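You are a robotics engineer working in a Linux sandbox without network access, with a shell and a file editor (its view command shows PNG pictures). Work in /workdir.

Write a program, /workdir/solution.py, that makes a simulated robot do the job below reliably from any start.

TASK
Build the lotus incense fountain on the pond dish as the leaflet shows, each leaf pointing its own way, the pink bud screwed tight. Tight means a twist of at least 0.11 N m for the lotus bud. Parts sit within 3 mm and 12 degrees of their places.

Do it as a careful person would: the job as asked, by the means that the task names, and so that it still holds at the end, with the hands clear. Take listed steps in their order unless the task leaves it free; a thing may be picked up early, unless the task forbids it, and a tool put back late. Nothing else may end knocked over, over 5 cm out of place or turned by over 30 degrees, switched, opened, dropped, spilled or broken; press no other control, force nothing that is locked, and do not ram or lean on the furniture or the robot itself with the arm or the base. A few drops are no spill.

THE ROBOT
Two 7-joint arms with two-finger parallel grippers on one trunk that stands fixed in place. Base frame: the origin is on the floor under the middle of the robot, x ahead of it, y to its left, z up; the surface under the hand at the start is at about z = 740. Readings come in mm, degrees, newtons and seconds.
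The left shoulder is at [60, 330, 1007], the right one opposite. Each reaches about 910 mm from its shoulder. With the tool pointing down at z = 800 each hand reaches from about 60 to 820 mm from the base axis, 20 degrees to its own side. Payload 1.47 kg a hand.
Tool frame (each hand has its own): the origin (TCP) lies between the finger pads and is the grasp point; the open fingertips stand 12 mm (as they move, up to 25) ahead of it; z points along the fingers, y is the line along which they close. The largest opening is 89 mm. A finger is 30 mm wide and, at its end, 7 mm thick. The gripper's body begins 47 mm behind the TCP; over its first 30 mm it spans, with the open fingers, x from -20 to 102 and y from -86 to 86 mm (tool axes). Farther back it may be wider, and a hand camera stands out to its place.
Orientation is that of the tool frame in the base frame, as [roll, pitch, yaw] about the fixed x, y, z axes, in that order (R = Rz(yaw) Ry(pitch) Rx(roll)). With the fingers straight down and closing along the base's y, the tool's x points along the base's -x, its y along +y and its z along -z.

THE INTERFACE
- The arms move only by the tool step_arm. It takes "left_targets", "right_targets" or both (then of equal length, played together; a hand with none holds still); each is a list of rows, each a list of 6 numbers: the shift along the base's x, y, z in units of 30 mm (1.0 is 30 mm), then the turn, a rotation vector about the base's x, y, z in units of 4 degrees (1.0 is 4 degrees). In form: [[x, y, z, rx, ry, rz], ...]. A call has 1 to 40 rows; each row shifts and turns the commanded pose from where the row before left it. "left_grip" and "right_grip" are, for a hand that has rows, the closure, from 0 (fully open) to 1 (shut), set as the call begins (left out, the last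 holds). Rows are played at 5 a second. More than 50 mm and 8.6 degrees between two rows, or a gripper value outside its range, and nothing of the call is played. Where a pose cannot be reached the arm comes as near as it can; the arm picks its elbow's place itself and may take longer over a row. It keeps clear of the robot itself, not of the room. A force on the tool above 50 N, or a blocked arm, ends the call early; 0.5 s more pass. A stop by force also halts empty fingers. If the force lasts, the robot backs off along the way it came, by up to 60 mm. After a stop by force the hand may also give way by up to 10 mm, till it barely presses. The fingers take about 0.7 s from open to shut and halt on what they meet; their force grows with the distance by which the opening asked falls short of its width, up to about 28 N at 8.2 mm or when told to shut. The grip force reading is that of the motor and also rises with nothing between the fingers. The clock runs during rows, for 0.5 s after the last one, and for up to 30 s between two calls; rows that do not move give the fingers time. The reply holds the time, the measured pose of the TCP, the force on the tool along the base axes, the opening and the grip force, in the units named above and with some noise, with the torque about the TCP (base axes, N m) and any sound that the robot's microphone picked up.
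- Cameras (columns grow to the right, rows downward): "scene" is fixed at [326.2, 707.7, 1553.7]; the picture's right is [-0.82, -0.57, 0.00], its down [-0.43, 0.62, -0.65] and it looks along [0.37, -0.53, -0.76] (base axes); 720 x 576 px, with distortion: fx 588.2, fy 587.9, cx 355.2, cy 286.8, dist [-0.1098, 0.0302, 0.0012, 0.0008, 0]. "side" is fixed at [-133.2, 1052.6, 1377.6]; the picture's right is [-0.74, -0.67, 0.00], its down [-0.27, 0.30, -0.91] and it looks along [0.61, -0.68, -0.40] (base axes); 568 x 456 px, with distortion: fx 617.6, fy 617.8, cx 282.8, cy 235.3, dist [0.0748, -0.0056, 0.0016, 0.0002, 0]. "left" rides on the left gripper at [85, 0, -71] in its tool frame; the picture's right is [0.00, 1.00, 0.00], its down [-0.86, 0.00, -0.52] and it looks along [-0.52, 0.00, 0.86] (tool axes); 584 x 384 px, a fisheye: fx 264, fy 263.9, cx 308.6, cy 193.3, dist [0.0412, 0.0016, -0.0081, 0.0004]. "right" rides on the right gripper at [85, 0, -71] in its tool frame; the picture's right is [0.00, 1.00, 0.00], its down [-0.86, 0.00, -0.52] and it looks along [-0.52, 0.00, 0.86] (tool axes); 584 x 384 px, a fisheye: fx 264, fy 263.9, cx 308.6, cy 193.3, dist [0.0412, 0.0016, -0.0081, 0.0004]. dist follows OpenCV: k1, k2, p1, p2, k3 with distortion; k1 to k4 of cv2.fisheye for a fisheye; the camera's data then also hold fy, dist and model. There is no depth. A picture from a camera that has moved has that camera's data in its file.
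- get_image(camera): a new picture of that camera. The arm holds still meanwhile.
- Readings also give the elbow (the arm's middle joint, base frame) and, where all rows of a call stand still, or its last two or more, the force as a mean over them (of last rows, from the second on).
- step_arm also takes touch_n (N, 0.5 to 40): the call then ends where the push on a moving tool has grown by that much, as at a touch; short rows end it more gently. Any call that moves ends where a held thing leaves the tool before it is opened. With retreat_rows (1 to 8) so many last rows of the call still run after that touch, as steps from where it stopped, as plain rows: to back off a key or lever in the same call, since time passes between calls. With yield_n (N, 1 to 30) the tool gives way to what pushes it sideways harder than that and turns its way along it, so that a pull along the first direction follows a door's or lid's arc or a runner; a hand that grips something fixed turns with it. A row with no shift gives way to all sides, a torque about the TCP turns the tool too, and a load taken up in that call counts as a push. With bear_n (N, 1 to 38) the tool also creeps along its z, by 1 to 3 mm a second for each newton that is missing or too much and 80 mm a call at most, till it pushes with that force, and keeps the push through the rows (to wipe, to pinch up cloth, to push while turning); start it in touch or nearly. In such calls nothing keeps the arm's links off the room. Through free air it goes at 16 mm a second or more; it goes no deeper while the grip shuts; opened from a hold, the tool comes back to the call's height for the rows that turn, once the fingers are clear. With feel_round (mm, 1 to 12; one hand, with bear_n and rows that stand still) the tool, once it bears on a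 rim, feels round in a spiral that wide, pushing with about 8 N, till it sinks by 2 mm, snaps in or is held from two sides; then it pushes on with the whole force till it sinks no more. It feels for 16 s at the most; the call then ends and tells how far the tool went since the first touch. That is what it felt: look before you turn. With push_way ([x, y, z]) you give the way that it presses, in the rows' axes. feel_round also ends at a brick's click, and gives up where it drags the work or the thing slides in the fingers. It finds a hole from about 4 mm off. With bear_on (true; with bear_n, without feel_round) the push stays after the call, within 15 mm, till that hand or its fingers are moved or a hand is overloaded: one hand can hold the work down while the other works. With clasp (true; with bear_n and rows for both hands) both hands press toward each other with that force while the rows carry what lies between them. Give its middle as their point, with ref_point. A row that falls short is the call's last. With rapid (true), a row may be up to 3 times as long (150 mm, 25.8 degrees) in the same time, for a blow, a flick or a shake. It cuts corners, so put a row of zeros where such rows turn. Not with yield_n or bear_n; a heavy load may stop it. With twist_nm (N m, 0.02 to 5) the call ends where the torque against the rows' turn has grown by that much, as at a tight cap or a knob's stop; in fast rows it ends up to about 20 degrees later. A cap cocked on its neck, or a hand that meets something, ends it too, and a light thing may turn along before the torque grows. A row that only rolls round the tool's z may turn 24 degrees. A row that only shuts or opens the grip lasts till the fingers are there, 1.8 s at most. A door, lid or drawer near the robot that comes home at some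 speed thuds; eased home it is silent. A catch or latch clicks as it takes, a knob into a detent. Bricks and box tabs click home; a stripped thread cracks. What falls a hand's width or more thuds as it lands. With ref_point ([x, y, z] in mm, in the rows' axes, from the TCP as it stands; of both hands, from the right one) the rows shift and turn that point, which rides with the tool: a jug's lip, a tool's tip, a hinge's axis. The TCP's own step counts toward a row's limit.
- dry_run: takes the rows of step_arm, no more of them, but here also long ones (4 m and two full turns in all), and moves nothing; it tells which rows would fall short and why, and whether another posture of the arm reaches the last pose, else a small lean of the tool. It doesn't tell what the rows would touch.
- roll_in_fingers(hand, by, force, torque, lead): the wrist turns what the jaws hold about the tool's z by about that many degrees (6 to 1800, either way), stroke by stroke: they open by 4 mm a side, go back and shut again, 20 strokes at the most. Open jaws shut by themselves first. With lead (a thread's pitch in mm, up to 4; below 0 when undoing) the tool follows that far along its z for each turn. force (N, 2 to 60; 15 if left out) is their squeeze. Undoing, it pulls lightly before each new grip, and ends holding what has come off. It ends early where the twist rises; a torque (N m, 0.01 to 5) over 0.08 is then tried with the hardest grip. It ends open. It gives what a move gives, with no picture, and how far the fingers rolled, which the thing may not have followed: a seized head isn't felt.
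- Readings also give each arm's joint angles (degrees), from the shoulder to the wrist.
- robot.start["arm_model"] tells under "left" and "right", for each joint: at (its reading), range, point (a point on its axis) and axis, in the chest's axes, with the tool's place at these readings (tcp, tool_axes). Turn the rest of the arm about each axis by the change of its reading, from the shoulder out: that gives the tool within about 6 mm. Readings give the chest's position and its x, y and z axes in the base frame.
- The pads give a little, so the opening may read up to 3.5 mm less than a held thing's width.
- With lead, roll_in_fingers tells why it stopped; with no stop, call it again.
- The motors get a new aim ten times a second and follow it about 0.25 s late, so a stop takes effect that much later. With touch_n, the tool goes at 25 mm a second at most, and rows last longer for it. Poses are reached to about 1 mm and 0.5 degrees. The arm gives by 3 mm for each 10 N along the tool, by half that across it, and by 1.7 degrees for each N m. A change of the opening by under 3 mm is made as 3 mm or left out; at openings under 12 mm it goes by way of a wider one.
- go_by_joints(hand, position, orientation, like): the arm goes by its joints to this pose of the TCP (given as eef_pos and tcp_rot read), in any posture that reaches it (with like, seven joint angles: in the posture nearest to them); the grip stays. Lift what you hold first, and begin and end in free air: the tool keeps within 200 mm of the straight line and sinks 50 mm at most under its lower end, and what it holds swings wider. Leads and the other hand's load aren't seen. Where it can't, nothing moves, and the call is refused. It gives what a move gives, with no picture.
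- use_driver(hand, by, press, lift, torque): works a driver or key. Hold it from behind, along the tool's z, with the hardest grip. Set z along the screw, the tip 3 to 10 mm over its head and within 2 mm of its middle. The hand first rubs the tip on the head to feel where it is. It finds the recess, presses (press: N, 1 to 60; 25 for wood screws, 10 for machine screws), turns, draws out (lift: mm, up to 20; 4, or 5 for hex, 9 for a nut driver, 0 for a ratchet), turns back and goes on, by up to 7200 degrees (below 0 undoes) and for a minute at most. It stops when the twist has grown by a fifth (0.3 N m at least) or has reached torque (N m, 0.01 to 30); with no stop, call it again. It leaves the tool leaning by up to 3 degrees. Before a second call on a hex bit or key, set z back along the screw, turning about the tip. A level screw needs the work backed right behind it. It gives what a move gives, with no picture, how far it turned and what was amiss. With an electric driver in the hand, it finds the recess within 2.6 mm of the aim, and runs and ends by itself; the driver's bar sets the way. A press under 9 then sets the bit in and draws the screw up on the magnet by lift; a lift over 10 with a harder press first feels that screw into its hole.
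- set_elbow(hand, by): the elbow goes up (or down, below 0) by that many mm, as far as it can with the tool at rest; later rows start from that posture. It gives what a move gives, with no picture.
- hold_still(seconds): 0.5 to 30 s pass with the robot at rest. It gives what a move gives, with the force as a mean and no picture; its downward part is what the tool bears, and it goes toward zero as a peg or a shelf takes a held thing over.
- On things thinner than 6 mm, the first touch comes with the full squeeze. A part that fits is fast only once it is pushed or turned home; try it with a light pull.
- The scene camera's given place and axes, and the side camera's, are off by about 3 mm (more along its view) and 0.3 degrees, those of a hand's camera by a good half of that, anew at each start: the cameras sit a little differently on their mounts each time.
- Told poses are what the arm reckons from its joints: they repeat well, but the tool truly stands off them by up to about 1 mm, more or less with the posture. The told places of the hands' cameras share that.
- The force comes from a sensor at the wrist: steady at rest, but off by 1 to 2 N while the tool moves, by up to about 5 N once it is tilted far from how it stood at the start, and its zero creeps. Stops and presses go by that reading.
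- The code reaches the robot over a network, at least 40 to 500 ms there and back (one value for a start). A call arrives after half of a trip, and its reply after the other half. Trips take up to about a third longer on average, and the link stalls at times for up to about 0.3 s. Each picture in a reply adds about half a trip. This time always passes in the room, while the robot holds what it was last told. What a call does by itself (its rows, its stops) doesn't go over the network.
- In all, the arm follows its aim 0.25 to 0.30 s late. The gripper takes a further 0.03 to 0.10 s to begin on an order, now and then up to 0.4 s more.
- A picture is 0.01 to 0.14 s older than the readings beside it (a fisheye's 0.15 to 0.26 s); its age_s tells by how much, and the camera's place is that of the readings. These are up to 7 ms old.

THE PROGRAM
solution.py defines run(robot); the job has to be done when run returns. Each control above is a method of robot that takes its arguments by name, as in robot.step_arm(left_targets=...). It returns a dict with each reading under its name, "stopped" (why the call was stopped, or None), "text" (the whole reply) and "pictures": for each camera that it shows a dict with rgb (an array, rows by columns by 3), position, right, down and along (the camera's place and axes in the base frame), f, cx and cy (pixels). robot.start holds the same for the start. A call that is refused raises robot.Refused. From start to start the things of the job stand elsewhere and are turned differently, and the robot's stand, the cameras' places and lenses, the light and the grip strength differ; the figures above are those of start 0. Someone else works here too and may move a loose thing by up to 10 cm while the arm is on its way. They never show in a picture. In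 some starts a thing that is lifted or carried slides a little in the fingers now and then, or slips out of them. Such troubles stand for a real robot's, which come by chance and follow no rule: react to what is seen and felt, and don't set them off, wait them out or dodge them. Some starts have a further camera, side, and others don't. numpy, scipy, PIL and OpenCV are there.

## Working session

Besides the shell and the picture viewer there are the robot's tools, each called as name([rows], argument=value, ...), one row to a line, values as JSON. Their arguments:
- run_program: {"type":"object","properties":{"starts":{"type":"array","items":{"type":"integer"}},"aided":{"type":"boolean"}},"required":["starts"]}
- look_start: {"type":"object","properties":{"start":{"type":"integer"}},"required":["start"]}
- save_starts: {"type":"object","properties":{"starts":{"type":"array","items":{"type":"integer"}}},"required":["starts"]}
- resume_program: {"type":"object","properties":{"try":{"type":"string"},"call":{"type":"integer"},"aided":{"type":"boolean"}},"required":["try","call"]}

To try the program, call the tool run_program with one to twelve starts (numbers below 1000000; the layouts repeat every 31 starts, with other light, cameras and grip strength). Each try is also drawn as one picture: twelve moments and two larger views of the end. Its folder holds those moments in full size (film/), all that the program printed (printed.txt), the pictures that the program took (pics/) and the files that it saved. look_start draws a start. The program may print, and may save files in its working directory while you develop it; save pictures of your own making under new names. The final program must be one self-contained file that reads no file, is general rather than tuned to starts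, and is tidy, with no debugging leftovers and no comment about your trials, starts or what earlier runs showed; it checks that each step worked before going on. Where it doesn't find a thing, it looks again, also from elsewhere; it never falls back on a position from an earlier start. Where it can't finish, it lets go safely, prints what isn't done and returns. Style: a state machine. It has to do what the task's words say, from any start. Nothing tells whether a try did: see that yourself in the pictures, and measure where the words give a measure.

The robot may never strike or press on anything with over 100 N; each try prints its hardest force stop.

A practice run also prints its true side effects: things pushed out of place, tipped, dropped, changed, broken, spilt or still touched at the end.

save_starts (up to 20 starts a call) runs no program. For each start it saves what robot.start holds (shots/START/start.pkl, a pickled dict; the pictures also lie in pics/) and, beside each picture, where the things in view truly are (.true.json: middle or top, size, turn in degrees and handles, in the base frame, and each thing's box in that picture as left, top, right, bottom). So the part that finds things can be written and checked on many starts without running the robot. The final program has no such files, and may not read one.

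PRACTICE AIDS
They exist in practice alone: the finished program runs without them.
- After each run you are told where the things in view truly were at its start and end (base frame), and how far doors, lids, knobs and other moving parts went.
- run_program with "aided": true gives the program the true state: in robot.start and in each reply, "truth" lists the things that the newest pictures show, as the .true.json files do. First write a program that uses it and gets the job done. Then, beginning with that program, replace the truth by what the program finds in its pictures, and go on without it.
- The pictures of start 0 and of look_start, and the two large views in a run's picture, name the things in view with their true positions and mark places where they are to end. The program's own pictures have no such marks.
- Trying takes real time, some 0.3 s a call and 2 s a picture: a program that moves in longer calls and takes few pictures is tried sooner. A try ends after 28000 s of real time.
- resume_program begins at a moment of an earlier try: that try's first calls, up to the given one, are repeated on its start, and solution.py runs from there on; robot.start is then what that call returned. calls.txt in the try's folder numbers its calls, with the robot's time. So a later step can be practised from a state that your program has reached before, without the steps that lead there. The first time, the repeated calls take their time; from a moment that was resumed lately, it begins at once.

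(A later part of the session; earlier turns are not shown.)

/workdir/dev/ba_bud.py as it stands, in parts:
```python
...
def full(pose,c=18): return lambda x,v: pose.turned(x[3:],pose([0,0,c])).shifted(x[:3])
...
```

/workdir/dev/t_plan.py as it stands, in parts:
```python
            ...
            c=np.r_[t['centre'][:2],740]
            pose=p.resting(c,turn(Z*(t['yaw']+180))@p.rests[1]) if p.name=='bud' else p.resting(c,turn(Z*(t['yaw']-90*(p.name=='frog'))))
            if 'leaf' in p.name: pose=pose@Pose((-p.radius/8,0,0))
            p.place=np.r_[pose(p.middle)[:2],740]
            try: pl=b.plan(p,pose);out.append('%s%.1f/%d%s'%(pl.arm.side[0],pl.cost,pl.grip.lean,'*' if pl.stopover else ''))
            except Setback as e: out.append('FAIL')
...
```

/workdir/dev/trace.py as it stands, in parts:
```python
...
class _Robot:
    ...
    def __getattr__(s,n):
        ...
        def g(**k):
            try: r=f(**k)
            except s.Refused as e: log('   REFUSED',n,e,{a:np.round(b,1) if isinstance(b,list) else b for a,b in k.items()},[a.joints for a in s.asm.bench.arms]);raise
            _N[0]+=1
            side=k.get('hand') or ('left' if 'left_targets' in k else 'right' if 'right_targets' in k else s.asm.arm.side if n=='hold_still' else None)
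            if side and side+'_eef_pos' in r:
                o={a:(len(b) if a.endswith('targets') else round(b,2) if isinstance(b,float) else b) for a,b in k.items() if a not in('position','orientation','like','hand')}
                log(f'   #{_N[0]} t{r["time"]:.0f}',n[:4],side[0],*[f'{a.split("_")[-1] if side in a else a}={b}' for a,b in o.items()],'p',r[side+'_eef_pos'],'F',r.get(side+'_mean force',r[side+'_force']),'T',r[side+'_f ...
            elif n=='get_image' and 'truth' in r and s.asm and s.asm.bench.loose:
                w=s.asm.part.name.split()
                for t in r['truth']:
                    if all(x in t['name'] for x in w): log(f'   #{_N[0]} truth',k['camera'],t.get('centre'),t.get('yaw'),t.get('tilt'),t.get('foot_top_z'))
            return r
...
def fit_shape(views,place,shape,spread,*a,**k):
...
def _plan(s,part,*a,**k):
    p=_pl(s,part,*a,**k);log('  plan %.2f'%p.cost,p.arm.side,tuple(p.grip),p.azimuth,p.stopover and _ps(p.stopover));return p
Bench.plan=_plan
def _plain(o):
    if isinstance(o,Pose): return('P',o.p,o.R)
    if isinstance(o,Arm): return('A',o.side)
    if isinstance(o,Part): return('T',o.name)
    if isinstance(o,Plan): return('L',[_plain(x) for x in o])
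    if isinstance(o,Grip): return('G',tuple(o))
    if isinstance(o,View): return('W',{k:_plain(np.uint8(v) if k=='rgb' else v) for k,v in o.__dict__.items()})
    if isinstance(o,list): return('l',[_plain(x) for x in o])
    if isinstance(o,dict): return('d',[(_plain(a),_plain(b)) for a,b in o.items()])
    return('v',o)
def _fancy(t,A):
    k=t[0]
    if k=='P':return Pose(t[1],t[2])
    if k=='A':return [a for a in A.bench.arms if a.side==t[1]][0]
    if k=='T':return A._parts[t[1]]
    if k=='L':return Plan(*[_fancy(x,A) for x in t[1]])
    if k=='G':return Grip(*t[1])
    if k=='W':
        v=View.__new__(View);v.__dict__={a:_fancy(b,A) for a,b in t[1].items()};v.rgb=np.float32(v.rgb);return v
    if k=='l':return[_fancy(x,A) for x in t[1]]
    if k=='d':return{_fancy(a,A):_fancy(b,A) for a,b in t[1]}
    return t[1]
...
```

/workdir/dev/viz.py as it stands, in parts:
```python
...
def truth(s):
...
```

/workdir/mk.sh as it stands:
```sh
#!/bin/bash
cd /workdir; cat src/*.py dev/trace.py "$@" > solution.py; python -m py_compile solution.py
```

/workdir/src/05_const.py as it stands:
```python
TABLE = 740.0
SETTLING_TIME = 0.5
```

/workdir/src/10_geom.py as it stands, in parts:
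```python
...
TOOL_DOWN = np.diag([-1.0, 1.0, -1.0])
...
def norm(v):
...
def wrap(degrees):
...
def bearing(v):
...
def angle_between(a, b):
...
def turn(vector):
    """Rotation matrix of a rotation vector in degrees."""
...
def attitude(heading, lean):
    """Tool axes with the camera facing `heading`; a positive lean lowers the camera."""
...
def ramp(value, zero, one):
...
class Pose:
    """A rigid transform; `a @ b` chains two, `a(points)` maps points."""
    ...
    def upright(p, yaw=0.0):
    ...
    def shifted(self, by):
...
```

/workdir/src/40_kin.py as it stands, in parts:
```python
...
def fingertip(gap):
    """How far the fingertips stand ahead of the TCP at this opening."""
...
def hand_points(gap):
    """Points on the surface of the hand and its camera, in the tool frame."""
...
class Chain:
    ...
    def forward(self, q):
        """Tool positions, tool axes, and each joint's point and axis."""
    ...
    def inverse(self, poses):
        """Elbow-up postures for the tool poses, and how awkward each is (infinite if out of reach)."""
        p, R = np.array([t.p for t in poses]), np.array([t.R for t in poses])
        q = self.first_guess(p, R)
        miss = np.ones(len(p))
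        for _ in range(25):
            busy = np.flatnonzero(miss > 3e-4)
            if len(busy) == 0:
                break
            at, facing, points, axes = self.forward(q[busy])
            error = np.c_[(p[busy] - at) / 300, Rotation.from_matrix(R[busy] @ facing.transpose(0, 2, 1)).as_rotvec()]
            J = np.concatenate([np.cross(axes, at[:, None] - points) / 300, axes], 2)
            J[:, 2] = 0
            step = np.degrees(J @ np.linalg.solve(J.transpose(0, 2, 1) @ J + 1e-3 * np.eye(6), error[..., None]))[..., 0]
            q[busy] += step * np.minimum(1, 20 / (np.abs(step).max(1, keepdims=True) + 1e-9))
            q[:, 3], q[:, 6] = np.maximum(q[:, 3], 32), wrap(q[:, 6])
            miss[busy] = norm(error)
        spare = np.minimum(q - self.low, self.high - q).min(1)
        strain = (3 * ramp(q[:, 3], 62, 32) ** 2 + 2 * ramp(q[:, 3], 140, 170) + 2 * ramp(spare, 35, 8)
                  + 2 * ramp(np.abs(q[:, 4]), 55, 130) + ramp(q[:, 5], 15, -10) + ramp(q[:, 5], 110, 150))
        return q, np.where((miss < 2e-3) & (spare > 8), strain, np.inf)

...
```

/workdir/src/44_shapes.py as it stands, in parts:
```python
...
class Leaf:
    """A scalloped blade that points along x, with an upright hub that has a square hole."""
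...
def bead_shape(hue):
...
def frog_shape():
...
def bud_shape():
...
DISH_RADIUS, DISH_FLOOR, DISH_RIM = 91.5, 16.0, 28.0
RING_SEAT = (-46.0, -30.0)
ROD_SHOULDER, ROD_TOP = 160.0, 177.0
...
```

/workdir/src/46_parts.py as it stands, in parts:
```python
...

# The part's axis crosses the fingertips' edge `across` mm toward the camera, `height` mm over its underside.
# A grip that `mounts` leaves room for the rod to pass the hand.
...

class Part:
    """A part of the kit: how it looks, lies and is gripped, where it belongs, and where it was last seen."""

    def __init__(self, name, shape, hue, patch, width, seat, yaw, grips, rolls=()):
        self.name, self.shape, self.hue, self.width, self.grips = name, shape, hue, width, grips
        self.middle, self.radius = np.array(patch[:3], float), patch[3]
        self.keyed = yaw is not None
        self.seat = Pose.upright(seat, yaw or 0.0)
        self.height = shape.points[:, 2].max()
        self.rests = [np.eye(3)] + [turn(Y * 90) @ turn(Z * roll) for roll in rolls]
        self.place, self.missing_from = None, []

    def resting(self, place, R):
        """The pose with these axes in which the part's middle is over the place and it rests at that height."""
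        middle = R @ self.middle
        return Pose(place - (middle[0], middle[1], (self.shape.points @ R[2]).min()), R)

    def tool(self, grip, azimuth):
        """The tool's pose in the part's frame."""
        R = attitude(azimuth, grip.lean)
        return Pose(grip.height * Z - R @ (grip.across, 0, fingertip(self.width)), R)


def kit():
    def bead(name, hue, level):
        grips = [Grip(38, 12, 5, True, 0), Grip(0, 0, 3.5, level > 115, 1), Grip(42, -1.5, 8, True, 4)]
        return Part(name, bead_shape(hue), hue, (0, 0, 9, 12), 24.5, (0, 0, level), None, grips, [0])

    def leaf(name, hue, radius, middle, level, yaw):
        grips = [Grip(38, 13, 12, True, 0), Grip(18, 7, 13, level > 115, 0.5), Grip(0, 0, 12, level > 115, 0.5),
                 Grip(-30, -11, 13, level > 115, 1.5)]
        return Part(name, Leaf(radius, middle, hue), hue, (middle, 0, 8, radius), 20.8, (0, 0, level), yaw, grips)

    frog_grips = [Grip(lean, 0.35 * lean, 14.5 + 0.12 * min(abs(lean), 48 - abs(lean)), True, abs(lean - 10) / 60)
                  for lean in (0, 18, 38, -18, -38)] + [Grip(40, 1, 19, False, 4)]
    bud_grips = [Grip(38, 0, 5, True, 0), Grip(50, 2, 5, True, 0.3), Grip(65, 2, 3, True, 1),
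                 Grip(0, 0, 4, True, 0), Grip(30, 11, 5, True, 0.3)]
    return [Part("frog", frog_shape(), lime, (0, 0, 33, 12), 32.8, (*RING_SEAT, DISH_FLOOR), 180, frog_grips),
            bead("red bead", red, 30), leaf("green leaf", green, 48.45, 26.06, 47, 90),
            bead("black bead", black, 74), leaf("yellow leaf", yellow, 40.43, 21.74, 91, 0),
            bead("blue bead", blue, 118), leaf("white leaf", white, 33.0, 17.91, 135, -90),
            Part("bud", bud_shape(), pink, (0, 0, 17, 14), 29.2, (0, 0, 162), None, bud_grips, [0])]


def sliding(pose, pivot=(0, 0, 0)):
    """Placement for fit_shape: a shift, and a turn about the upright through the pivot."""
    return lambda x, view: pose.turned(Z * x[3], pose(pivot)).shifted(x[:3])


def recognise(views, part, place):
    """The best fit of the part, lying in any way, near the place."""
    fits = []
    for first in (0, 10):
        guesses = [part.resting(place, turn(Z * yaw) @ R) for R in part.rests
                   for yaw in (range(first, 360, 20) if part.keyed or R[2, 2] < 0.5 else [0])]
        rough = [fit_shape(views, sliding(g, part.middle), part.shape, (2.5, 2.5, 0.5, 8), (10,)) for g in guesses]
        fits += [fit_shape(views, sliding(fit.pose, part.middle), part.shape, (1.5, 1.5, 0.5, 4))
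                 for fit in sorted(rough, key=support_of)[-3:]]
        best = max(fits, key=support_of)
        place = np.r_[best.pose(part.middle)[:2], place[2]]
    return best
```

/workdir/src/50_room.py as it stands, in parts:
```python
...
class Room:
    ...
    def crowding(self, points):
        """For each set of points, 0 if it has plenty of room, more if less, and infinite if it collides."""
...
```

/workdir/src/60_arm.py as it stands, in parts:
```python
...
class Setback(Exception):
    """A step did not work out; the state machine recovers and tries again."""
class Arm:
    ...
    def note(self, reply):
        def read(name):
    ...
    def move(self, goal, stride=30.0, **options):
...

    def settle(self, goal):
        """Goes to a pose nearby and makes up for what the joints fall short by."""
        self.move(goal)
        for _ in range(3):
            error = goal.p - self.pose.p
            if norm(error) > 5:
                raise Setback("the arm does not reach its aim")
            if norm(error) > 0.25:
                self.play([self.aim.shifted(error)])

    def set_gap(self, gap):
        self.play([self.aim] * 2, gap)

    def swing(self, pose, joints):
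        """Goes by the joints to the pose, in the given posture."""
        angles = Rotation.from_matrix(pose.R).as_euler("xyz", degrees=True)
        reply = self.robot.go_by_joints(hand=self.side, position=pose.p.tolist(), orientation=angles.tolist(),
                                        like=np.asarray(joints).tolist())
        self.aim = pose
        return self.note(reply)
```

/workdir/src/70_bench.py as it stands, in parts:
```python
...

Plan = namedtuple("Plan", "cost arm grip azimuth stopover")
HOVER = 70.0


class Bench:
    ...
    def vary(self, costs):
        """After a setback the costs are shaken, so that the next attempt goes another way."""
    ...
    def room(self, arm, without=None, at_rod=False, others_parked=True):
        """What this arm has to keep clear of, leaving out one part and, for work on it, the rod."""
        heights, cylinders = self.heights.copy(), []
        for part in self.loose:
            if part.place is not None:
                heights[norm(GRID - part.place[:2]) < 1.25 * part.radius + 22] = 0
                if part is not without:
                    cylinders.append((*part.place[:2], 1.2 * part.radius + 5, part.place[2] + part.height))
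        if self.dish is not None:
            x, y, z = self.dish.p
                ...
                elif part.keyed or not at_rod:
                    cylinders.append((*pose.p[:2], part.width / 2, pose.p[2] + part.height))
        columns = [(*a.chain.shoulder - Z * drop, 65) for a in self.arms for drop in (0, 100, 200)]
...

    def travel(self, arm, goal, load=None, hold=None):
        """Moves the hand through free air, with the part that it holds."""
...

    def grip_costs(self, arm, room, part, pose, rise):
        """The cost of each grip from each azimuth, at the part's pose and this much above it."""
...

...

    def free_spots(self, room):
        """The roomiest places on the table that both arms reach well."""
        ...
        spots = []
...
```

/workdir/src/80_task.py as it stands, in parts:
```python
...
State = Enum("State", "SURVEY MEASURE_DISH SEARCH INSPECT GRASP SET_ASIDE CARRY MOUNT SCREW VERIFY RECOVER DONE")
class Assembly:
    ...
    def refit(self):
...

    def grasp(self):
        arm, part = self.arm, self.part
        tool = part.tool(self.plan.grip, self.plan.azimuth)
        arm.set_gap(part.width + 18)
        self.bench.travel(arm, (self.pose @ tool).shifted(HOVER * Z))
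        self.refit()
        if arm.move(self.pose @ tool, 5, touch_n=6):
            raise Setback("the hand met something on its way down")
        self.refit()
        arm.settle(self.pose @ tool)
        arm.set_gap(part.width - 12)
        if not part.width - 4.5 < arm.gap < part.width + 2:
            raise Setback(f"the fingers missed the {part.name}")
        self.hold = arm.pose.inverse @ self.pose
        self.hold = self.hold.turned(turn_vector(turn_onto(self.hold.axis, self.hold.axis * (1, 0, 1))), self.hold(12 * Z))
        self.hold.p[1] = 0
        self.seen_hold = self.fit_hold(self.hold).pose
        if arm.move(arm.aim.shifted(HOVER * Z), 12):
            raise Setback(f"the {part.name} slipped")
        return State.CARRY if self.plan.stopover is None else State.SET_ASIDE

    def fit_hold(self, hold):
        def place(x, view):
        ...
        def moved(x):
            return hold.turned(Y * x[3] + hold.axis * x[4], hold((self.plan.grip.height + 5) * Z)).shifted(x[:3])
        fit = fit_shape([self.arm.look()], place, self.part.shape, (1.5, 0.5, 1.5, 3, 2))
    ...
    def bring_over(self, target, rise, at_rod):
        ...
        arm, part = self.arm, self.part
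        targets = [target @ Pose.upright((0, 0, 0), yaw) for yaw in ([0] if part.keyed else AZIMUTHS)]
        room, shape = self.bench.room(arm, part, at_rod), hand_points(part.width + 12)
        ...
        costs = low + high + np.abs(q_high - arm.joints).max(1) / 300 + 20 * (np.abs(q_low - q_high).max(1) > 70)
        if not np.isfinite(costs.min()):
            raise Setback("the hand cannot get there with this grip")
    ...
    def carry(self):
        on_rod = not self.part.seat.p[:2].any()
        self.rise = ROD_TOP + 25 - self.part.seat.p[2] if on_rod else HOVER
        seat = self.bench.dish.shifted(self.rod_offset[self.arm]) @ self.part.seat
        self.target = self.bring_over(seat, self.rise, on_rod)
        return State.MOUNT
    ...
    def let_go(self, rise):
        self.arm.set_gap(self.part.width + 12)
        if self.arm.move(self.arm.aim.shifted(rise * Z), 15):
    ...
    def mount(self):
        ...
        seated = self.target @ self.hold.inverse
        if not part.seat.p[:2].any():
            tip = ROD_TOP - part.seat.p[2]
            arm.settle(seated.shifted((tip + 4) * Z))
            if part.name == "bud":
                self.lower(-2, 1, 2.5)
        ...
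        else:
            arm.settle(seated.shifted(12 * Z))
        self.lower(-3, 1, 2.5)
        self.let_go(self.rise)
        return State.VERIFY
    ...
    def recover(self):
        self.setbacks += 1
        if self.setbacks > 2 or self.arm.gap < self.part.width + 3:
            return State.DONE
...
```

View /workdir/tmp/m.png

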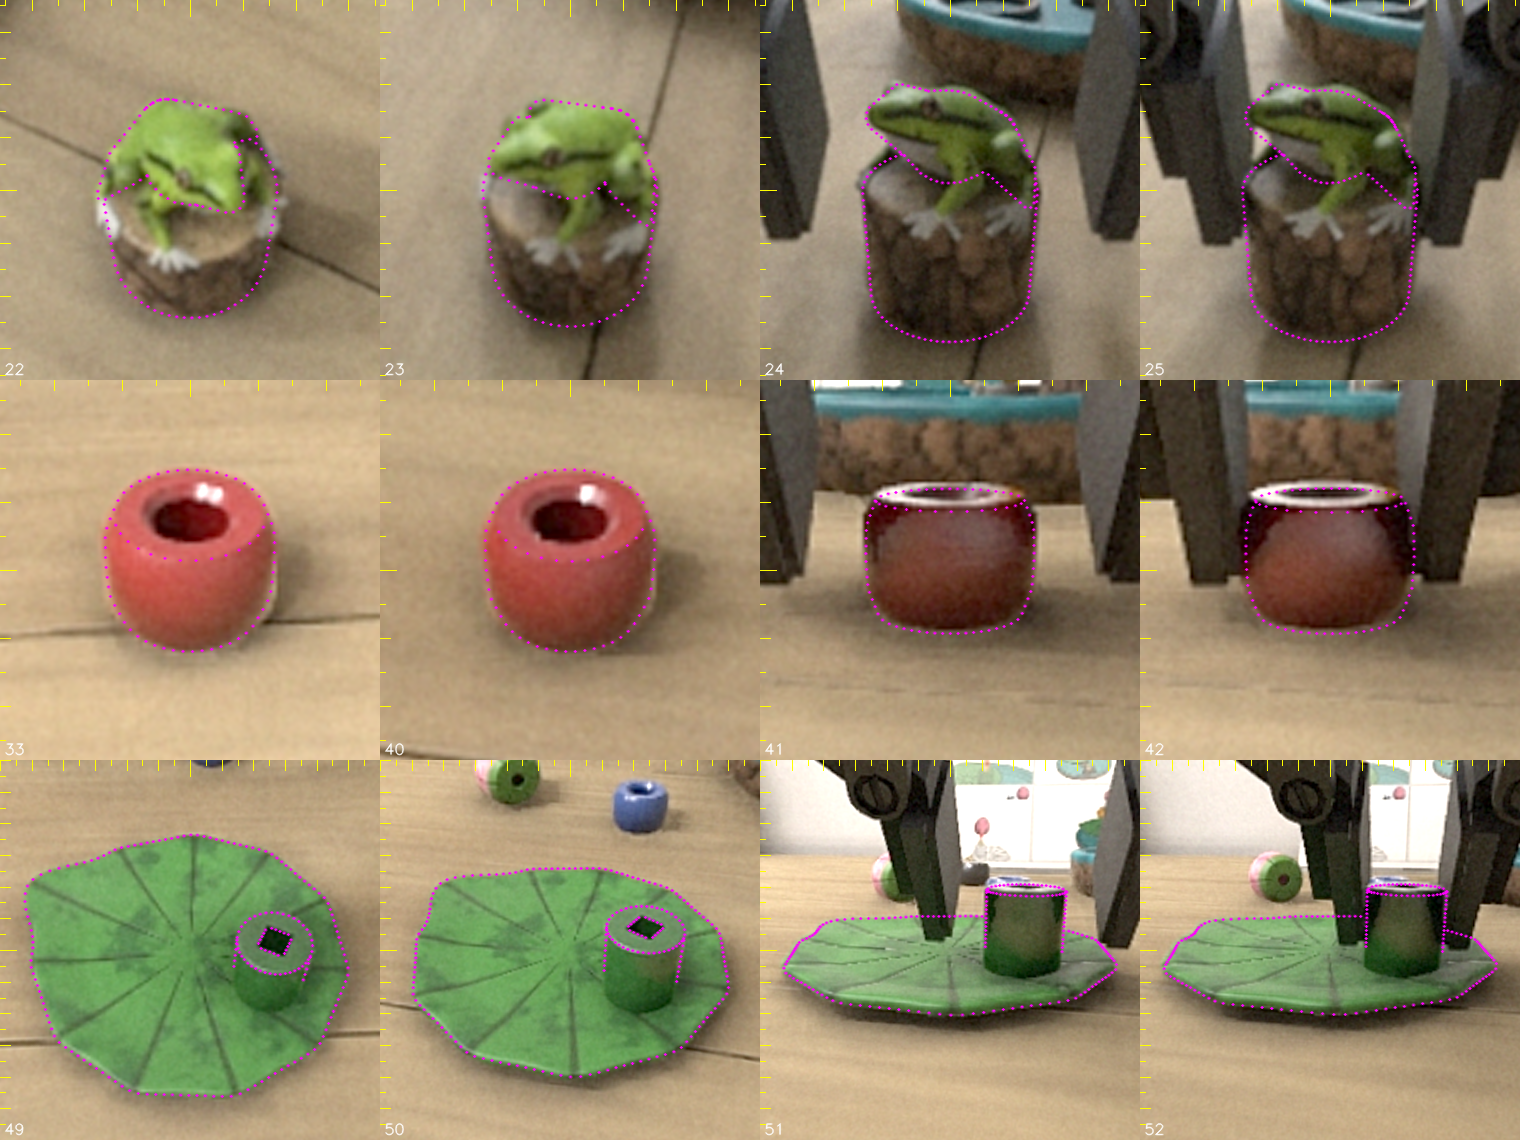

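```bash
cd /workdir && python - <<'EOF'
import sys;sys.path.insert(0,'dev')
from lib import *
for s in range(31):
    t=truth(s).get('lotus bud')
    if not t: print(s,None);continue
    c=np.array(t['centre'][:2]);o=[]
    for sh in((60,330),(60,-330)):
        d=c-sh;o.append('%d/%d'%(norm(d),wrap(t['yaw']+180-bearing(d))))
    print(s,c,t['tilt'],*o,end=' | ' if s%2==0 else '\n')
EOF
```

```text
0 [530. 448.] 89 484/166 908/122 | 1 [800. 269.] 89 742/-81 952/-124
2 [627. 394.] 89 570/-154 919/160 | 3 [550.  66.] 89 556/67 630/0
4 [389. 339.] 89 329/-138 745/159 | 5 [503. 411.] 89 450/-87 863/-136
6 [547. 221.] 89 499/0 735/-61 | 7 [699. 243.] 89 644/-28 858/-77
8 [535. 381.] 89 477/-119 855/-169 | 9 [510. 239.] 89 459/148 725/85
10 [651. 260.] 89 595/-123 835/-174 | 11 [480. 264.] 89 425/-162 727/134
12 [583. 222.] 89 534/131 760/73 | 13 [895. 417.] 89 839/-74 1120/-110
14 [596. 293.] 89 537/116 821/63 | 15 [735.  33.] 89 737/-57 766/-109
16 [462.  15.] 89 510/98 529/19 | 17 [547. 149.] 89 519/-38 683/-103
18 [726. 321.] 89 666/-2 931/-47 | 19 [739. 173.] 89 696/-40 845/-90
20 [618.  67.] 89 616/-104 684/-165 | 21 [660. 274.] 89 602/-18 851/-69
22 [481.  13.] 89 527/-163 543/120 | 23 [593. 397.] 89 537/-58 901/-104
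24 [560. 514.] 89 532/-141 980/179 | 25 [601. 372.] 89 542/179 886/131
26 [775. 273.] 89 717/-101 935/-146 | 27 [696. 444.] 89 646/-113 1001/-153
28 [647. 329.] 89 587/44 882/-4 | 29 [324.  67.] 89 372/-66 476/-167
30 [616. 379.] 89 558/3 901/-42 | 
```

```bash
cd /workdir && python - <<'EOF'
def sub(f,*pairs):
    s=open(f).read()
    for a,b in zip(pairs[::2],pairs[1::2]):
        if isinstance(a,tuple):
            i=s.index(a[0]);j=s.index(a[1],i) if a[1] else len(s);s=s[:i]+b+s[j:]
        else:
            assert a in s,a;s=s.replace(a,b)
    open(f,'w').write(s)
import inspect
open('dev/ed.py','w').write('''def sub(f,*pairs):
    import glob
    f=glob.glob(f'/workdir/src/{f}*')[0] if isinstance(f,int) else f
    s=open(f).read()
    for a,b in zip(pairs[::2],pairs[1::2]):
        if isinstance(a,tuple):
            i=s.index(a[0]);j=s.index(a[1],i) if a[1] else len(s);s=s[:i]+b+s[j:]
        else:
            assert a in s,a;s=s.replace(a,b)
    open(f,'w').write(s)
''')
sub('src/46_parts.py',
("# The part's axis crosses","class Part"),'''# `tool` is the tool's pose in the part's frame; a grip that `mounts` leaves room for the rod to pass the hand.
Grip = namedtuple("Grip", "tool centre width mounts cost")
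AZIMUTHS = [Pose.upright((0, 0, 0), yaw) for yaw in range(0, 360, 10)]


def pinch(R, width, height, across, depth, mounts=True, cost=0.0):
    """Holds the axis' point at `height` between the pads, `across` toward the camera, `depth` from the tips."""
    return Grip(Pose(height * Z - R @ (across, 0, fingertip(width) - depth), R), height * Z, width, mounts, cost)


def end_grips(length):
    return [pinch(turn(X * roll) @ TOOL_DOWN, length, length / 2, across, 6, False, 2)
            for roll in (-90, 90) for across in (-7, 7)]


def bead_grips(near_top):
    return [pinch(attitude(0, 38), 24.5, 8.5, 9.8, 2.8), pinch(attitude(0, 0), 24.5, 8.5, 0, 5, near_top, 1),
            pinch(attitude(0, 45), 24.5, 8.5, -3, 2, True, 3),
            *[pinch(attitude(0, lean), 24.5, 8.5, 0, 7, False, 1) for lean in (-90, 90)], *end_grips(17)]


def leaf_grips(near_top):
    return [pinch(attitude(0, 38), 20.8, 20, 8, 6.3), pinch(attitude(0, 18), 20.8, 20, 5, 7, near_top, 0.5),
            pinch(attitude(0, 0), 20.8, 20, 0, 9, near_top, 0.5), pinch(attitude(0, -30), 20.8, 20, -7, 6, near_top, 1.5)]


def frog_grips():
    return [pinch(attitude(0, lean), 32.8, 19, across, depth, True, abs(lean - 10) / 60)
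            for lean, across, depth in ((0, 0, 6), (18, 7, 4), (38, 10, 4), (-18, -7, 4), (-38, -10, 4))]


def bud_grips():
    leans = ((0, 0, 7.5, 0), (30, 7, 6, 0.3), (38, -4, 5, 0), (50, -3, 5, 0.3), (65, -3, 5, 0.8), (78, -2, 6, 1.2),
             (90, -2, 7, 1.5), (-50, 3, 5, 0.5), (-65, 3, 5, 0.8), (-78, 2, 6, 1.2), (-90, 2, 7, 1.5))
    return ([pinch(attitude(0, lean), 29.2, 11.5, across, depth, True, cost) for lean, across, depth, cost in leans]
            + [pinch(attitude(0, lean), 29.2, 12, lean / 20, 5, False, 1) for lean in (-130, -112, 112, 130, 145)]
            + end_grips(38))


''',
"patch, width, seat","patch, seat",
"self.name, self.shape, self.hue, self.width, self.grips = name, shape, hue, width, grips","self.name, self.shape, self.hue, self.grips = name, shape, hue, grips",
"        self.height =","        self.on_rod = not self.seat.p[:2].any()\n        self.height =",
("\n    def tool(self","def sliding"),'''

def kit():
    def bead(name, hue, level):
        return Part(name, bead_shape(hue), hue, (0, 0, 9, 12), (0, 0, level), None, bead_grips(level > 115), [0])

    def leaf(name, hue, radius, middle, level, yaw):
        return Part(name, Leaf(radius, middle, hue), hue, (middle, 0, 8, radius), (0, 0, level), yaw,
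                    leaf_grips(level > 115))

    return [Part("frog", frog_shape(), lime, (0, 0, 33, 12), (*RING_SEAT, DISH_FLOOR), 180, frog_grips()),
            bead("red bead", red, 30), leaf("green leaf", green, 48.45, 26.06, 47, 90),
            bead("black bead", black, 74), leaf("yellow leaf", yellow, 40.43, 21.74, 91, 0),
            bead("blue bead", blue, 118), leaf("white leaf", white, 33.0, 17.91, 135, -90),
            Part("bud", bud_shape(), pink, (0, 0, 17, 14), (0, 0, 162), None, bud_grips(), [0])]


''')
sub('src/70_bench.py',
'"cost arm grip azimuth stopover")\nHOVER = 70.0','"cost arm grip stopover")\nHOVER = 70.0\nSPARE_GAP = 18.0',
"part.width / 2, pose.p[2]","part.radius + 5, pose.p[2]",
("    def grip_costs","    def free_spots"),'''    def rate_lift(self, arm, room, tools, gap, rise):
        """Postures and costs for the hand to come straight down to each of the tool poses."""
        shape = hand_points(gap)
        costs, joints = np.full(len(tools), np.inf), np.zeros((len(tools), 7))
        level = [i for i, tool in enumerate(tools) if abs(tool.R[2, 1]) < 0.12 and tool(shape)[:, 2].min() > TABLE + 1.8]
        if level:
            q_low, low = room.rate(arm.chain, [tools[i] for i in level], shape)
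            joints[level], high = room.rate(arm.chain, [tools[i].shifted(Z * rise) for i in level], shape)
            costs[level] = np.where(np.abs(q_low - joints[level]).max(1) < 70, low + 0.5 * high, np.inf)
        return joints, costs

    def plan(self, part, pose):
        """How to take the part so that it can be mounted, or else set down where that is possible."""
        def rate(rooms, pose, rise, mounting=False):
            costs = np.full((len(self.arms), len(part.grips), len(AZIMUTHS)), np.inf)
            for a, g in np.ndindex(costs.shape[:2]):
                grip = part.grips[g]
                if grip.mounts or not mounting:
                    tools = [pose @ azimuth @ grip.tool for azimuth in AZIMUTHS]
                    costs[a, g] = self.rate_lift(self.arms[a], rooms[a], tools, grip.width + SPARE_GAP, rise)[1]
            return costs

        def cheapest(taking, leaving, stopover=None):
            leaving = leaving if part.keyed else leaving.min(-1, keepdims=True)
            costs = self.vary(taking + leaving + np.array([[grip.cost] for grip in part.grips]))
            a, g, k = np.unravel_index(costs.argmin(), costs.shape)
            grip = part.grips[g]
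            return Plan(costs.min(), self.arms[a], grip._replace(tool=AZIMUTHS[k] @ grip.tool), stopover)

        rooms = [self.room(arm, part) for arm in self.arms]
        here = rate(rooms, pose, HOVER)
        seat = rate([self.room(arm, part, part.on_rod) for arm in self.arms], self.dish @ part.seat, part.rise, True)
        best = cheapest(here, seat)
        for spot in self.free_spots(rooms[0]):
            for stopover in part.poses_at(spot, 30) if best.cost > 10 else []:
                there = rate(rooms, stopover, HOVER)
                first = cheapest(here, there, stopover)
                cost = (6 + first.cost + min(cheapest(there, seat).cost, 100)
                        + rooms[0].crowding(stopover(part.shape.points)[None] + Z)[0])
                if cost < best.cost:
                    best = first._replace(cost=cost)
        if not np.isfinite(best.cost):
            raise Setback(f"no hand can take the {part.name} where it lies")
        return best

''')
sub('src/70_bench.py','HOVER = 70.0\nSPARE_GAP = 18.0\n','')
open('src/05_const.py','w').write('TABLE = 740.0\nSETTLING_TIME = 0.5\nHOVER = 70.0\nSPARE_GAP = 18.0\n\n\n')
sub('src/46_parts.py',
"        self.height =","        self.rise = ROD_TOP + 25 - seat[2] if self.on_rod else HOVER\n        self.height =",
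("    def resting","\n\ndef kit"),'''    def poses_at(self, place, step, first=0):
        """The ways in which the part can rest at this place, turned in steps of so many degrees."""
        axes = [turn(Z * yaw) @ R for R in self.rests
                for yaw in (range(first, 360, step) if self.keyed or R[2, 2] < 0.5 else [0])]
        return [Pose(place - (*R[:2] @ self.middle, (self.shape.points @ R[2]).min()), R) for R in axes]
''',
("        guesses = [part.resting","        fits +="),'''        rough = [fit_shape(views, sliding(guess, part.middle), part.shape, (2.5, 2.5, 0.5, 8), (10,))
                 for guess in part.poses_at(place, 20, first)]
''')
sub('src/40_kin.py',"2 * ramp(spare, 35, 8)","2 * ramp(spare, 45, 15)","(spare > 8)","(spare > 15)")
sub('src/60_arm.py',
("    def settle","    def set_gap"),'''    def steer(self, goal, stride, **options):
        """Like move, but makes up for what the joints are short of their aim."""
        return self.move(goal.shifted(np.clip(self.aim.p - self.pose.p, -1.0, 1.0)), stride, **options)

''',
("    def swing",None),'''    def swing(self, pose, joints):
        """Goes by the joints to the pose, in the given posture; a way that sags or bulges is taken in halves."""
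        q = np.linspace(self.joints, joints, 13)
        p, R, _, _ = self.chain.forward(q)
        if p[:, 2].min() < min(p[0, 2], p[-1, 2]) - 25 or norm(p - np.linspace(p[0], p[-1], 13)).max() > 120:
            return self.swing(Pose(p[6], R[6]), q[6]) or self.swing(pose, joints)
        angles = Rotation.from_matrix(pose.R).as_euler("xyz", degrees=True)
        reply = self.robot.go_by_joints(hand=self.side, position=pose.p.tolist(), orientation=angles.tolist(),
                                        like=np.asarray(joints).tolist())
        self.aim = pose
        return self.note(reply)


''')
sub('src/80_task.py',
("    def grasp","    def fit_hold"),'''    def grasp(self):
        arm, part, grip = self.arm, self.part, self.plan.grip
        arm.set_gap(grip.width + SPARE_GAP)
        self.bench.travel(arm, (self.pose @ grip.tool).shifted(HOVER * Z))
        self.refit()
        if arm.move(self.pose @ grip.tool, 5, touch_n=6):
            raise Setback("the hand met something on its way down")
        self.refit()
        if norm((self.pose @ grip.tool).p - arm.pose.p) > 1.2:
            arm.move(self.pose @ grip.tool)
        arm.set_gap(grip.width - 12)
        if not grip.width - 4.5 < arm.gap < grip.width + 2.5:
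            raise Setback(f"the fingers missed the {part.name}")
        offset = (arm.pose.inverse @ self.pose)(grip.centre) - grip.tool.inverse(grip.centre)
        self.hold = grip.tool.inverse.shifted(offset * (1, 0, 1))
        self.seen_hold = self.fit_hold(self.hold).pose
        if arm.move(arm.aim.shifted(HOVER * Z), 12):
            raise Setback(f"the {part.name} slipped")
        return State.CARRY if self.plan.stopover is None else State.SET_ASIDE

''',
"hold((self.plan.grip.height + 5) * Z)","hold(self.plan.grip.centre)",
("        targets = [target @","        if not np.isfinite(costs.min"),'''        targets = [target] if part.keyed else [target @ azimuth for azimuth in AZIMUTHS]
        joints, costs = self.bench.rate_lift(arm, self.bench.room(arm, part, at_rod),
                                             [t @ self.hold.inverse for t in targets], self.plan.grip.width + 12, rise)
        costs += np.abs(joints - arm.joints).max(1) / 100
''',
"        on_rod = not self.part.seat.p[:2].any()\n        self.rise = ROD_TOP + 25 - self.part.seat.p[2] if on_rod else HOVER\n","",
"self.rise, on_rod)","self.part.rise, self.part.on_rod)","self.let_go(self.rise)","self.let_go(part.rise)",
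"self.part.width + 12","self.plan.grip.width + 12","self.part.width + 3","36","if not part.seat.p[:2].any():","if part.on_rod:",
"            arm.settle(seated.shifted((tip + 4) * Z))\n","            arm.move(seated.shifted((tip + 14) * Z), 5)\n            arm.steer(seated.shifted((tip + 4) * Z), 3)\n",
"arm.settle(seated.shifted(12 * Z))","arm.move(seated.shifted(12 * Z), 12)")
sub('dev/trace.py',"tuple(p.grip),p.azimuth,","'lean %.0f'%(angle_between(p.grip.tool.axis,-Z)*-np.sign(p.grip.tool.R[2,0])),p.grip.width,",
"('G',tuple(o))","('G',[_plain(x) for x in o])","Grip(*t[1])","Grip(*[_fancy(x,A) for x in t[1]])",
"'gap',r[side+'_finger_gap'],","'gap',r[side+'_finger_gap'],*(['q',np.int_(r[side+'_joint angles'])]+['POSTURE',np.int_(k['like'])]*int(np.abs(np.array(k['like'])-r[side+'_joint angles']).max()>15) if 'like' in k else []),",
"            elif n=='get_image' and","            elif n=='get_image' and k['camera']==s.asm.arm.side and")
sub('dev/t_plan.py',("            pose=p.resting","            if 'leaf'"),"            pose=p.poses_at(c,360,int(t['yaw']+180)%360)[1] if p.name=='bud' else p.poses_at(c,360,int(t['yaw']-90*(p.name=='frog'))%360)[0]\n",
"pl.grip.lean","angle_between(pl.grip.tool.axis,-Z)*-np.sign(pl.grip.tool.R[2,0])+.01")
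EOF
./mk.sh; export OMP_NUM_THREADS=1; python dev/t_plan.py 1 6 7 13 11 > tmp/o1.txt 2>&1 & python dev/t_plan.py 15 18 19 21 30 > tmp/o2.txt 2>&1; wait; cat tmp/o1.txt tmp/o2.txt
```

```text
1 [608. -30.] [2, 4, 7, 5, 3, 3, 1, 5] l2.9/-17 r2.6/38 l0.4/38 l0.5/38 l0.0/38 r2.2/38 l0.0/38 l8.9/0* 12s
6 [607.  19.] [4, 2, 10, 15, 8, 3, 4, 4] r2.5/18 l0.8/38 l0.4/38 l0.0/38 r0.0/38 r0.0/38 l0.4/38 l0.9/-49 9s
7 [610.  17.] [4, 2, 2, 3, 1, 3, 2, 6] l1.9/18 l1.1/38 l0.8/38 l0.0/38 l0.0/38 l0.0/38 l0.4/38 l3.4/-89 9s
13 [716. 130.] [2, 3, 3, 2, 2, 3, 1, 5] l2.3/18 l0.4/38 l0.5/38 l0.0/38 r3.8/38 l0.0/38 l0.4/38 l14.0/0* 22s
11 [708.  16.] [3, 1, 7, 3, 6, 3, 5, 1] r2.5/18 r2.1/38 l0.4/38 l0.0/38 r0.0/38 r0.0/38 l6.0/38* l3.5/90 10s
15 [611. -29.] [1, 2, 6, 1, 4, 1, 2, 3] r4.6/-17 l0.8/38 l0.4/38 l0.0/38 l0.0/38 l0.4/38 l0.1/38 l12.5/130* 21s
18 [608.  70.] [4, 4, 13, 3, 9, 2, 1, 1] r2.5/18 l0.4/38 l1.0/38 l0.0/38 r0.6/38 l0.3/38 l0.0/38 l3.3/-89 9s
19 [661.  19.] [7, 0, 7, 0, 7, 3, 7, 4] r2.5/18 r2.1/38 r1.8/38 l0.0/38 r0.0/38 l0.0/38 l0.4/38 l3.2/-89 9s
21 [658. -31.] [4, 6, 1, 3, 7, 3, 3, 6] l1.9/18 r3.7/38 l0.4/38 l0.0/38 r0.0/38 l0.0/38 r0.0/38 l2.5/-77 9s
30 [611.  68.] [2, 3, 5, 2, 5, 1, 7, 4] l2.3/18 l0.9/38 l0.4/38 l0.4/38 r0.0/38 l0.0/38 l0.0/38 l1.2/-64 8s
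```

run_program(starts=[3,4,5,8], aided=true)

```text
start 3: the program ran to its end; ended at 612 s after 286 calls; force stops 0; side effects: none; picture: runs/011_start3/film.png
truly, at the start (base frame, mm): pond frog middle [588.0, -309.0, 762.0], turned -35.0 degrees; red bead middle [404.0, -216.0, 748.0], turned -67.0 degrees; green lotus leaf middle [430.0, 13.0, 753.0], turned 62.0 degrees; black bead middle [637.0, 30.0, 748.0], turned -90.0 degrees; yellow lotus leaf middle [694.0, -424.0, 753.0], turned -136.0 degrees; blue bead middle [530.0, -4.0, 748.0], turned 23.0 degrees; white lotus leaf middle [589.0, 282.0, 753.0], turned 81.0 degrees; lotus bud middle [550.0, 66.0, 754.0], turned -141.0 degrees; pond dish middle [610.0, -130.0, 828.0], turned -90.0 degrees
truly, at the end (base frame, mm): pond frog middle [565.0, -160.0, 778.0], turned -91.0 degrees; red bead middle [610.0, -131.0, 779.0], turned -58.0 degrees; green lotus leaf middle [610.0, -98.0, 800.0], turned 90.0 degrees; black bead middle [610.0, -130.0, 823.0], turned -70.0 degrees; yellow lotus leaf middle [637.0, -130.0, 844.0], turned 0.0 degrees; blue bead middle [610.0, -131.0, 867.0], turned 51.0 degrees; white lotus leaf middle [610.0, -153.0, 889.0], turned -89.0 degrees; lotus bud middle [550.0, 66.0, 754.0], turned -141.0 degrees; pond dish middle [610.0, -130.0, 828.0], turned -90.0 degrees; leaflet middle [835.0, -110.0, 873.0], turned -89.0 degrees; mould collar middle [660.0, 390.0, 754.0], turned -90.0 degrees; blue hoop middle [545.0, 495.0, 746.0], turned -90.0 degrees
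GRASP: the bud has moved
GRASP: the bud has moved
GRASP: the bud has moved
Not done: the bud is not in its place.

start 4: the program ran to its end; ended at 557 s after 272 calls; force stops 0; side effects: none; picture: runs/011_start4/film.png
truly, at the start (base frame, mm): pond frog middle [636.0, -175.0, 762.0], turned -67.0 degrees; red bead middle [490.0, -124.0, 748.0], turned 162.0 degrees; green lotus leaf middle [605.0, 348.0, 753.0], turned 85.0 degrees; black bead middle [664.0, 206.0, 748.0], turned 106.0 degrees; yellow lotus leaf middle [379.0, -24.0, 753.0], turned 117.0 degrees; blue bead middle [477.0, 5.0, 748.0], turned 59.0 degrees; white lotus leaf middle [560.0, 211.0, 753.0], turned -140.0 degrees; lotus bud middle [389.0, 339.0, 754.0], turned 43.0 degrees; pond dish middle [610.0, 20.0, 828.0], turned -90.0 degrees
truly, at the end (base frame, mm): pond frog middle [565.0, -9.0, 778.0], turned -91.0 degrees; red bead middle [610.0, 20.0, 779.0], turned -177.0 degrees; green lotus leaf middle [610.0, 53.0, 800.0], turned 90.0 degrees; black bead middle [611.0, 20.0, 823.0], turned 100.0 degrees; yellow lotus leaf middle [637.0, 19.0, 844.0], turned -2.0 degrees; blue bead middle [610.0, 20.0, 867.0], turned 112.0 degrees; white lotus leaf middle [610.0, -2.0, 889.0], turned -89.0 degrees; lotus bud middle [389.0, 339.0, 754.0], turned 43.0 degrees
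GRASP: the white leaf has moved
GRASP: the arm finds no clear way
GRASP: the arm finds no clear way
Not done: the bud is not in its place.

start 5: the program ran to its end; ended at 192 s after 84 calls; force stops 0; side effects: lotus bead0 is still touched; picture: runs/011_start5/film.png
truly, at the start (base frame, mm): pond frog middle [715.0, -62.0, 762.0], turned -30.0 degrees; red bead middle [648.0, -267.0, 748.0], turned -107.0 degrees; green lotus leaf middle [493.0, 65.0, 753.0], turned -90.0 degrees; black bead middle [668.0, 200.0, 748.0], turned -25.0 degrees; yellow lotus leaf middle [683.0, -169.0, 753.0], turned 135.0 degrees; blue bead middle [810.0, -302.0, 748.0], turned 91.0 degrees; white lotus leaf middle [719.0, 385.0, 753.0], turned 109.0 degrees; lotus bud middle [503.0, 411.0, 754.0], turned 103.0 degrees
truly, at the end (base frame, mm): pond frog middle [664.0, 42.0, 778.0], turned -91.0 degrees; red bead middle [709.0, 70.0, 864.0], turned -131.0 degrees; green lotus leaf middle [493.0, 65.0, 753.0], turned -90.0 degrees; black bead middle [668.0, 200.0, 748.0], turned -25.0 degrees; yellow lotus leaf middle [683.0, -169.0, 753.0], turned 135.0 degrees; blue bead middle [810.0, -302.0, 748.0], turned 91.0 degrees; white lotus leaf middle [719.0, 385.0, 753.0], turned 109.0 degrees; lotus bud middle [503.0, 411.0, 754.0], turned 103.0 degrees; pond dish middle [710.0, 70.0, 828.0], turned -90.0 degrees; leaflet middle [945.0, 89.0, 873.0], turned -95.0 degrees
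MOUNT: caught on the rod
Not done: the red bead is not in its place.
Not done: the green leaf is not in its place.
Not done: the black bead is not in its place.
Not done: the yellow leaf is not in its place.
Not done: the blue bead is not in its place.
Not done: the white leaf is not in its place.
Not done: the bud is not in its place.

start 8: the program ran to its end; ended at 53 s after 22 calls; force stops 0; side effects: none; picture: runs/011_start8/film.png
truly, at the start (base frame, mm): pond frog middle [414.0, -177.0, 762.0], turned 157.0 degrees; red bead middle [634.0, -151.0, 748.0], turned -14.0 degrees; green lotus leaf middle [620.0, 265.0, 753.0], turned 130.0 degrees; black bead middle [622.0, 421.0, 748.0], turned 87.0 degrees; yellow lotus leaf middle [451.0, -71.0, 753.0], turned 101.0 degrees; blue bead middle [854.0, -147.0, 748.0], turned 47.0 degrees; white lotus leaf middle [443.0, 217.0, 753.0], turned 82.0 degrees; lotus bud middle [535.0, 381.0, 754.0], turned 67.0 degrees; pond dish middle [610.0, 70.0, 828.0], turned -90.0 degrees
truly, at the end (base frame, mm): pond frog middle [482.0, -246.0, 762.0], turned 157.0 degrees; red bead middle [634.0, -151.0, 748.0], turned -14.0 degrees; green lotus leaf middle [620.0, 265.0, 753.0], turned 130.0 degrees; black bead middle [622.0, 421.0, 748.0], turned 87.0 degrees; yellow lotus leaf middle [451.0, -71.0, 753.0], turned 101.0 degrees; blue bead middle [854.0, -147.0, 748.0], turned 47.0 degrees; white lotus leaf middle [443.0, 217.0, 753.0], turned 82.0 degrees; lotus bud middle [535.0, 381.0, 754.0], turned 67.0 degrees; pond dish middle [610.0, 70.0, 828.0], turned -90.0 degrees
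SURVEY: the arm was stopped on its way
SEARCH: the arm was stopped on its way
GRASP: the frog has moved
Not done: the frog is not in its place.
Not done: the red bead is not in its place.
Not done: the green leaf is not in its place.
Not done: the black bead is not in its place.
Not done: the yellow leaf is not in its place.
Not done: the blue bead is not in its place.
Not done: the white leaf is not in its place.
Not done: the bud is not in its place.
```

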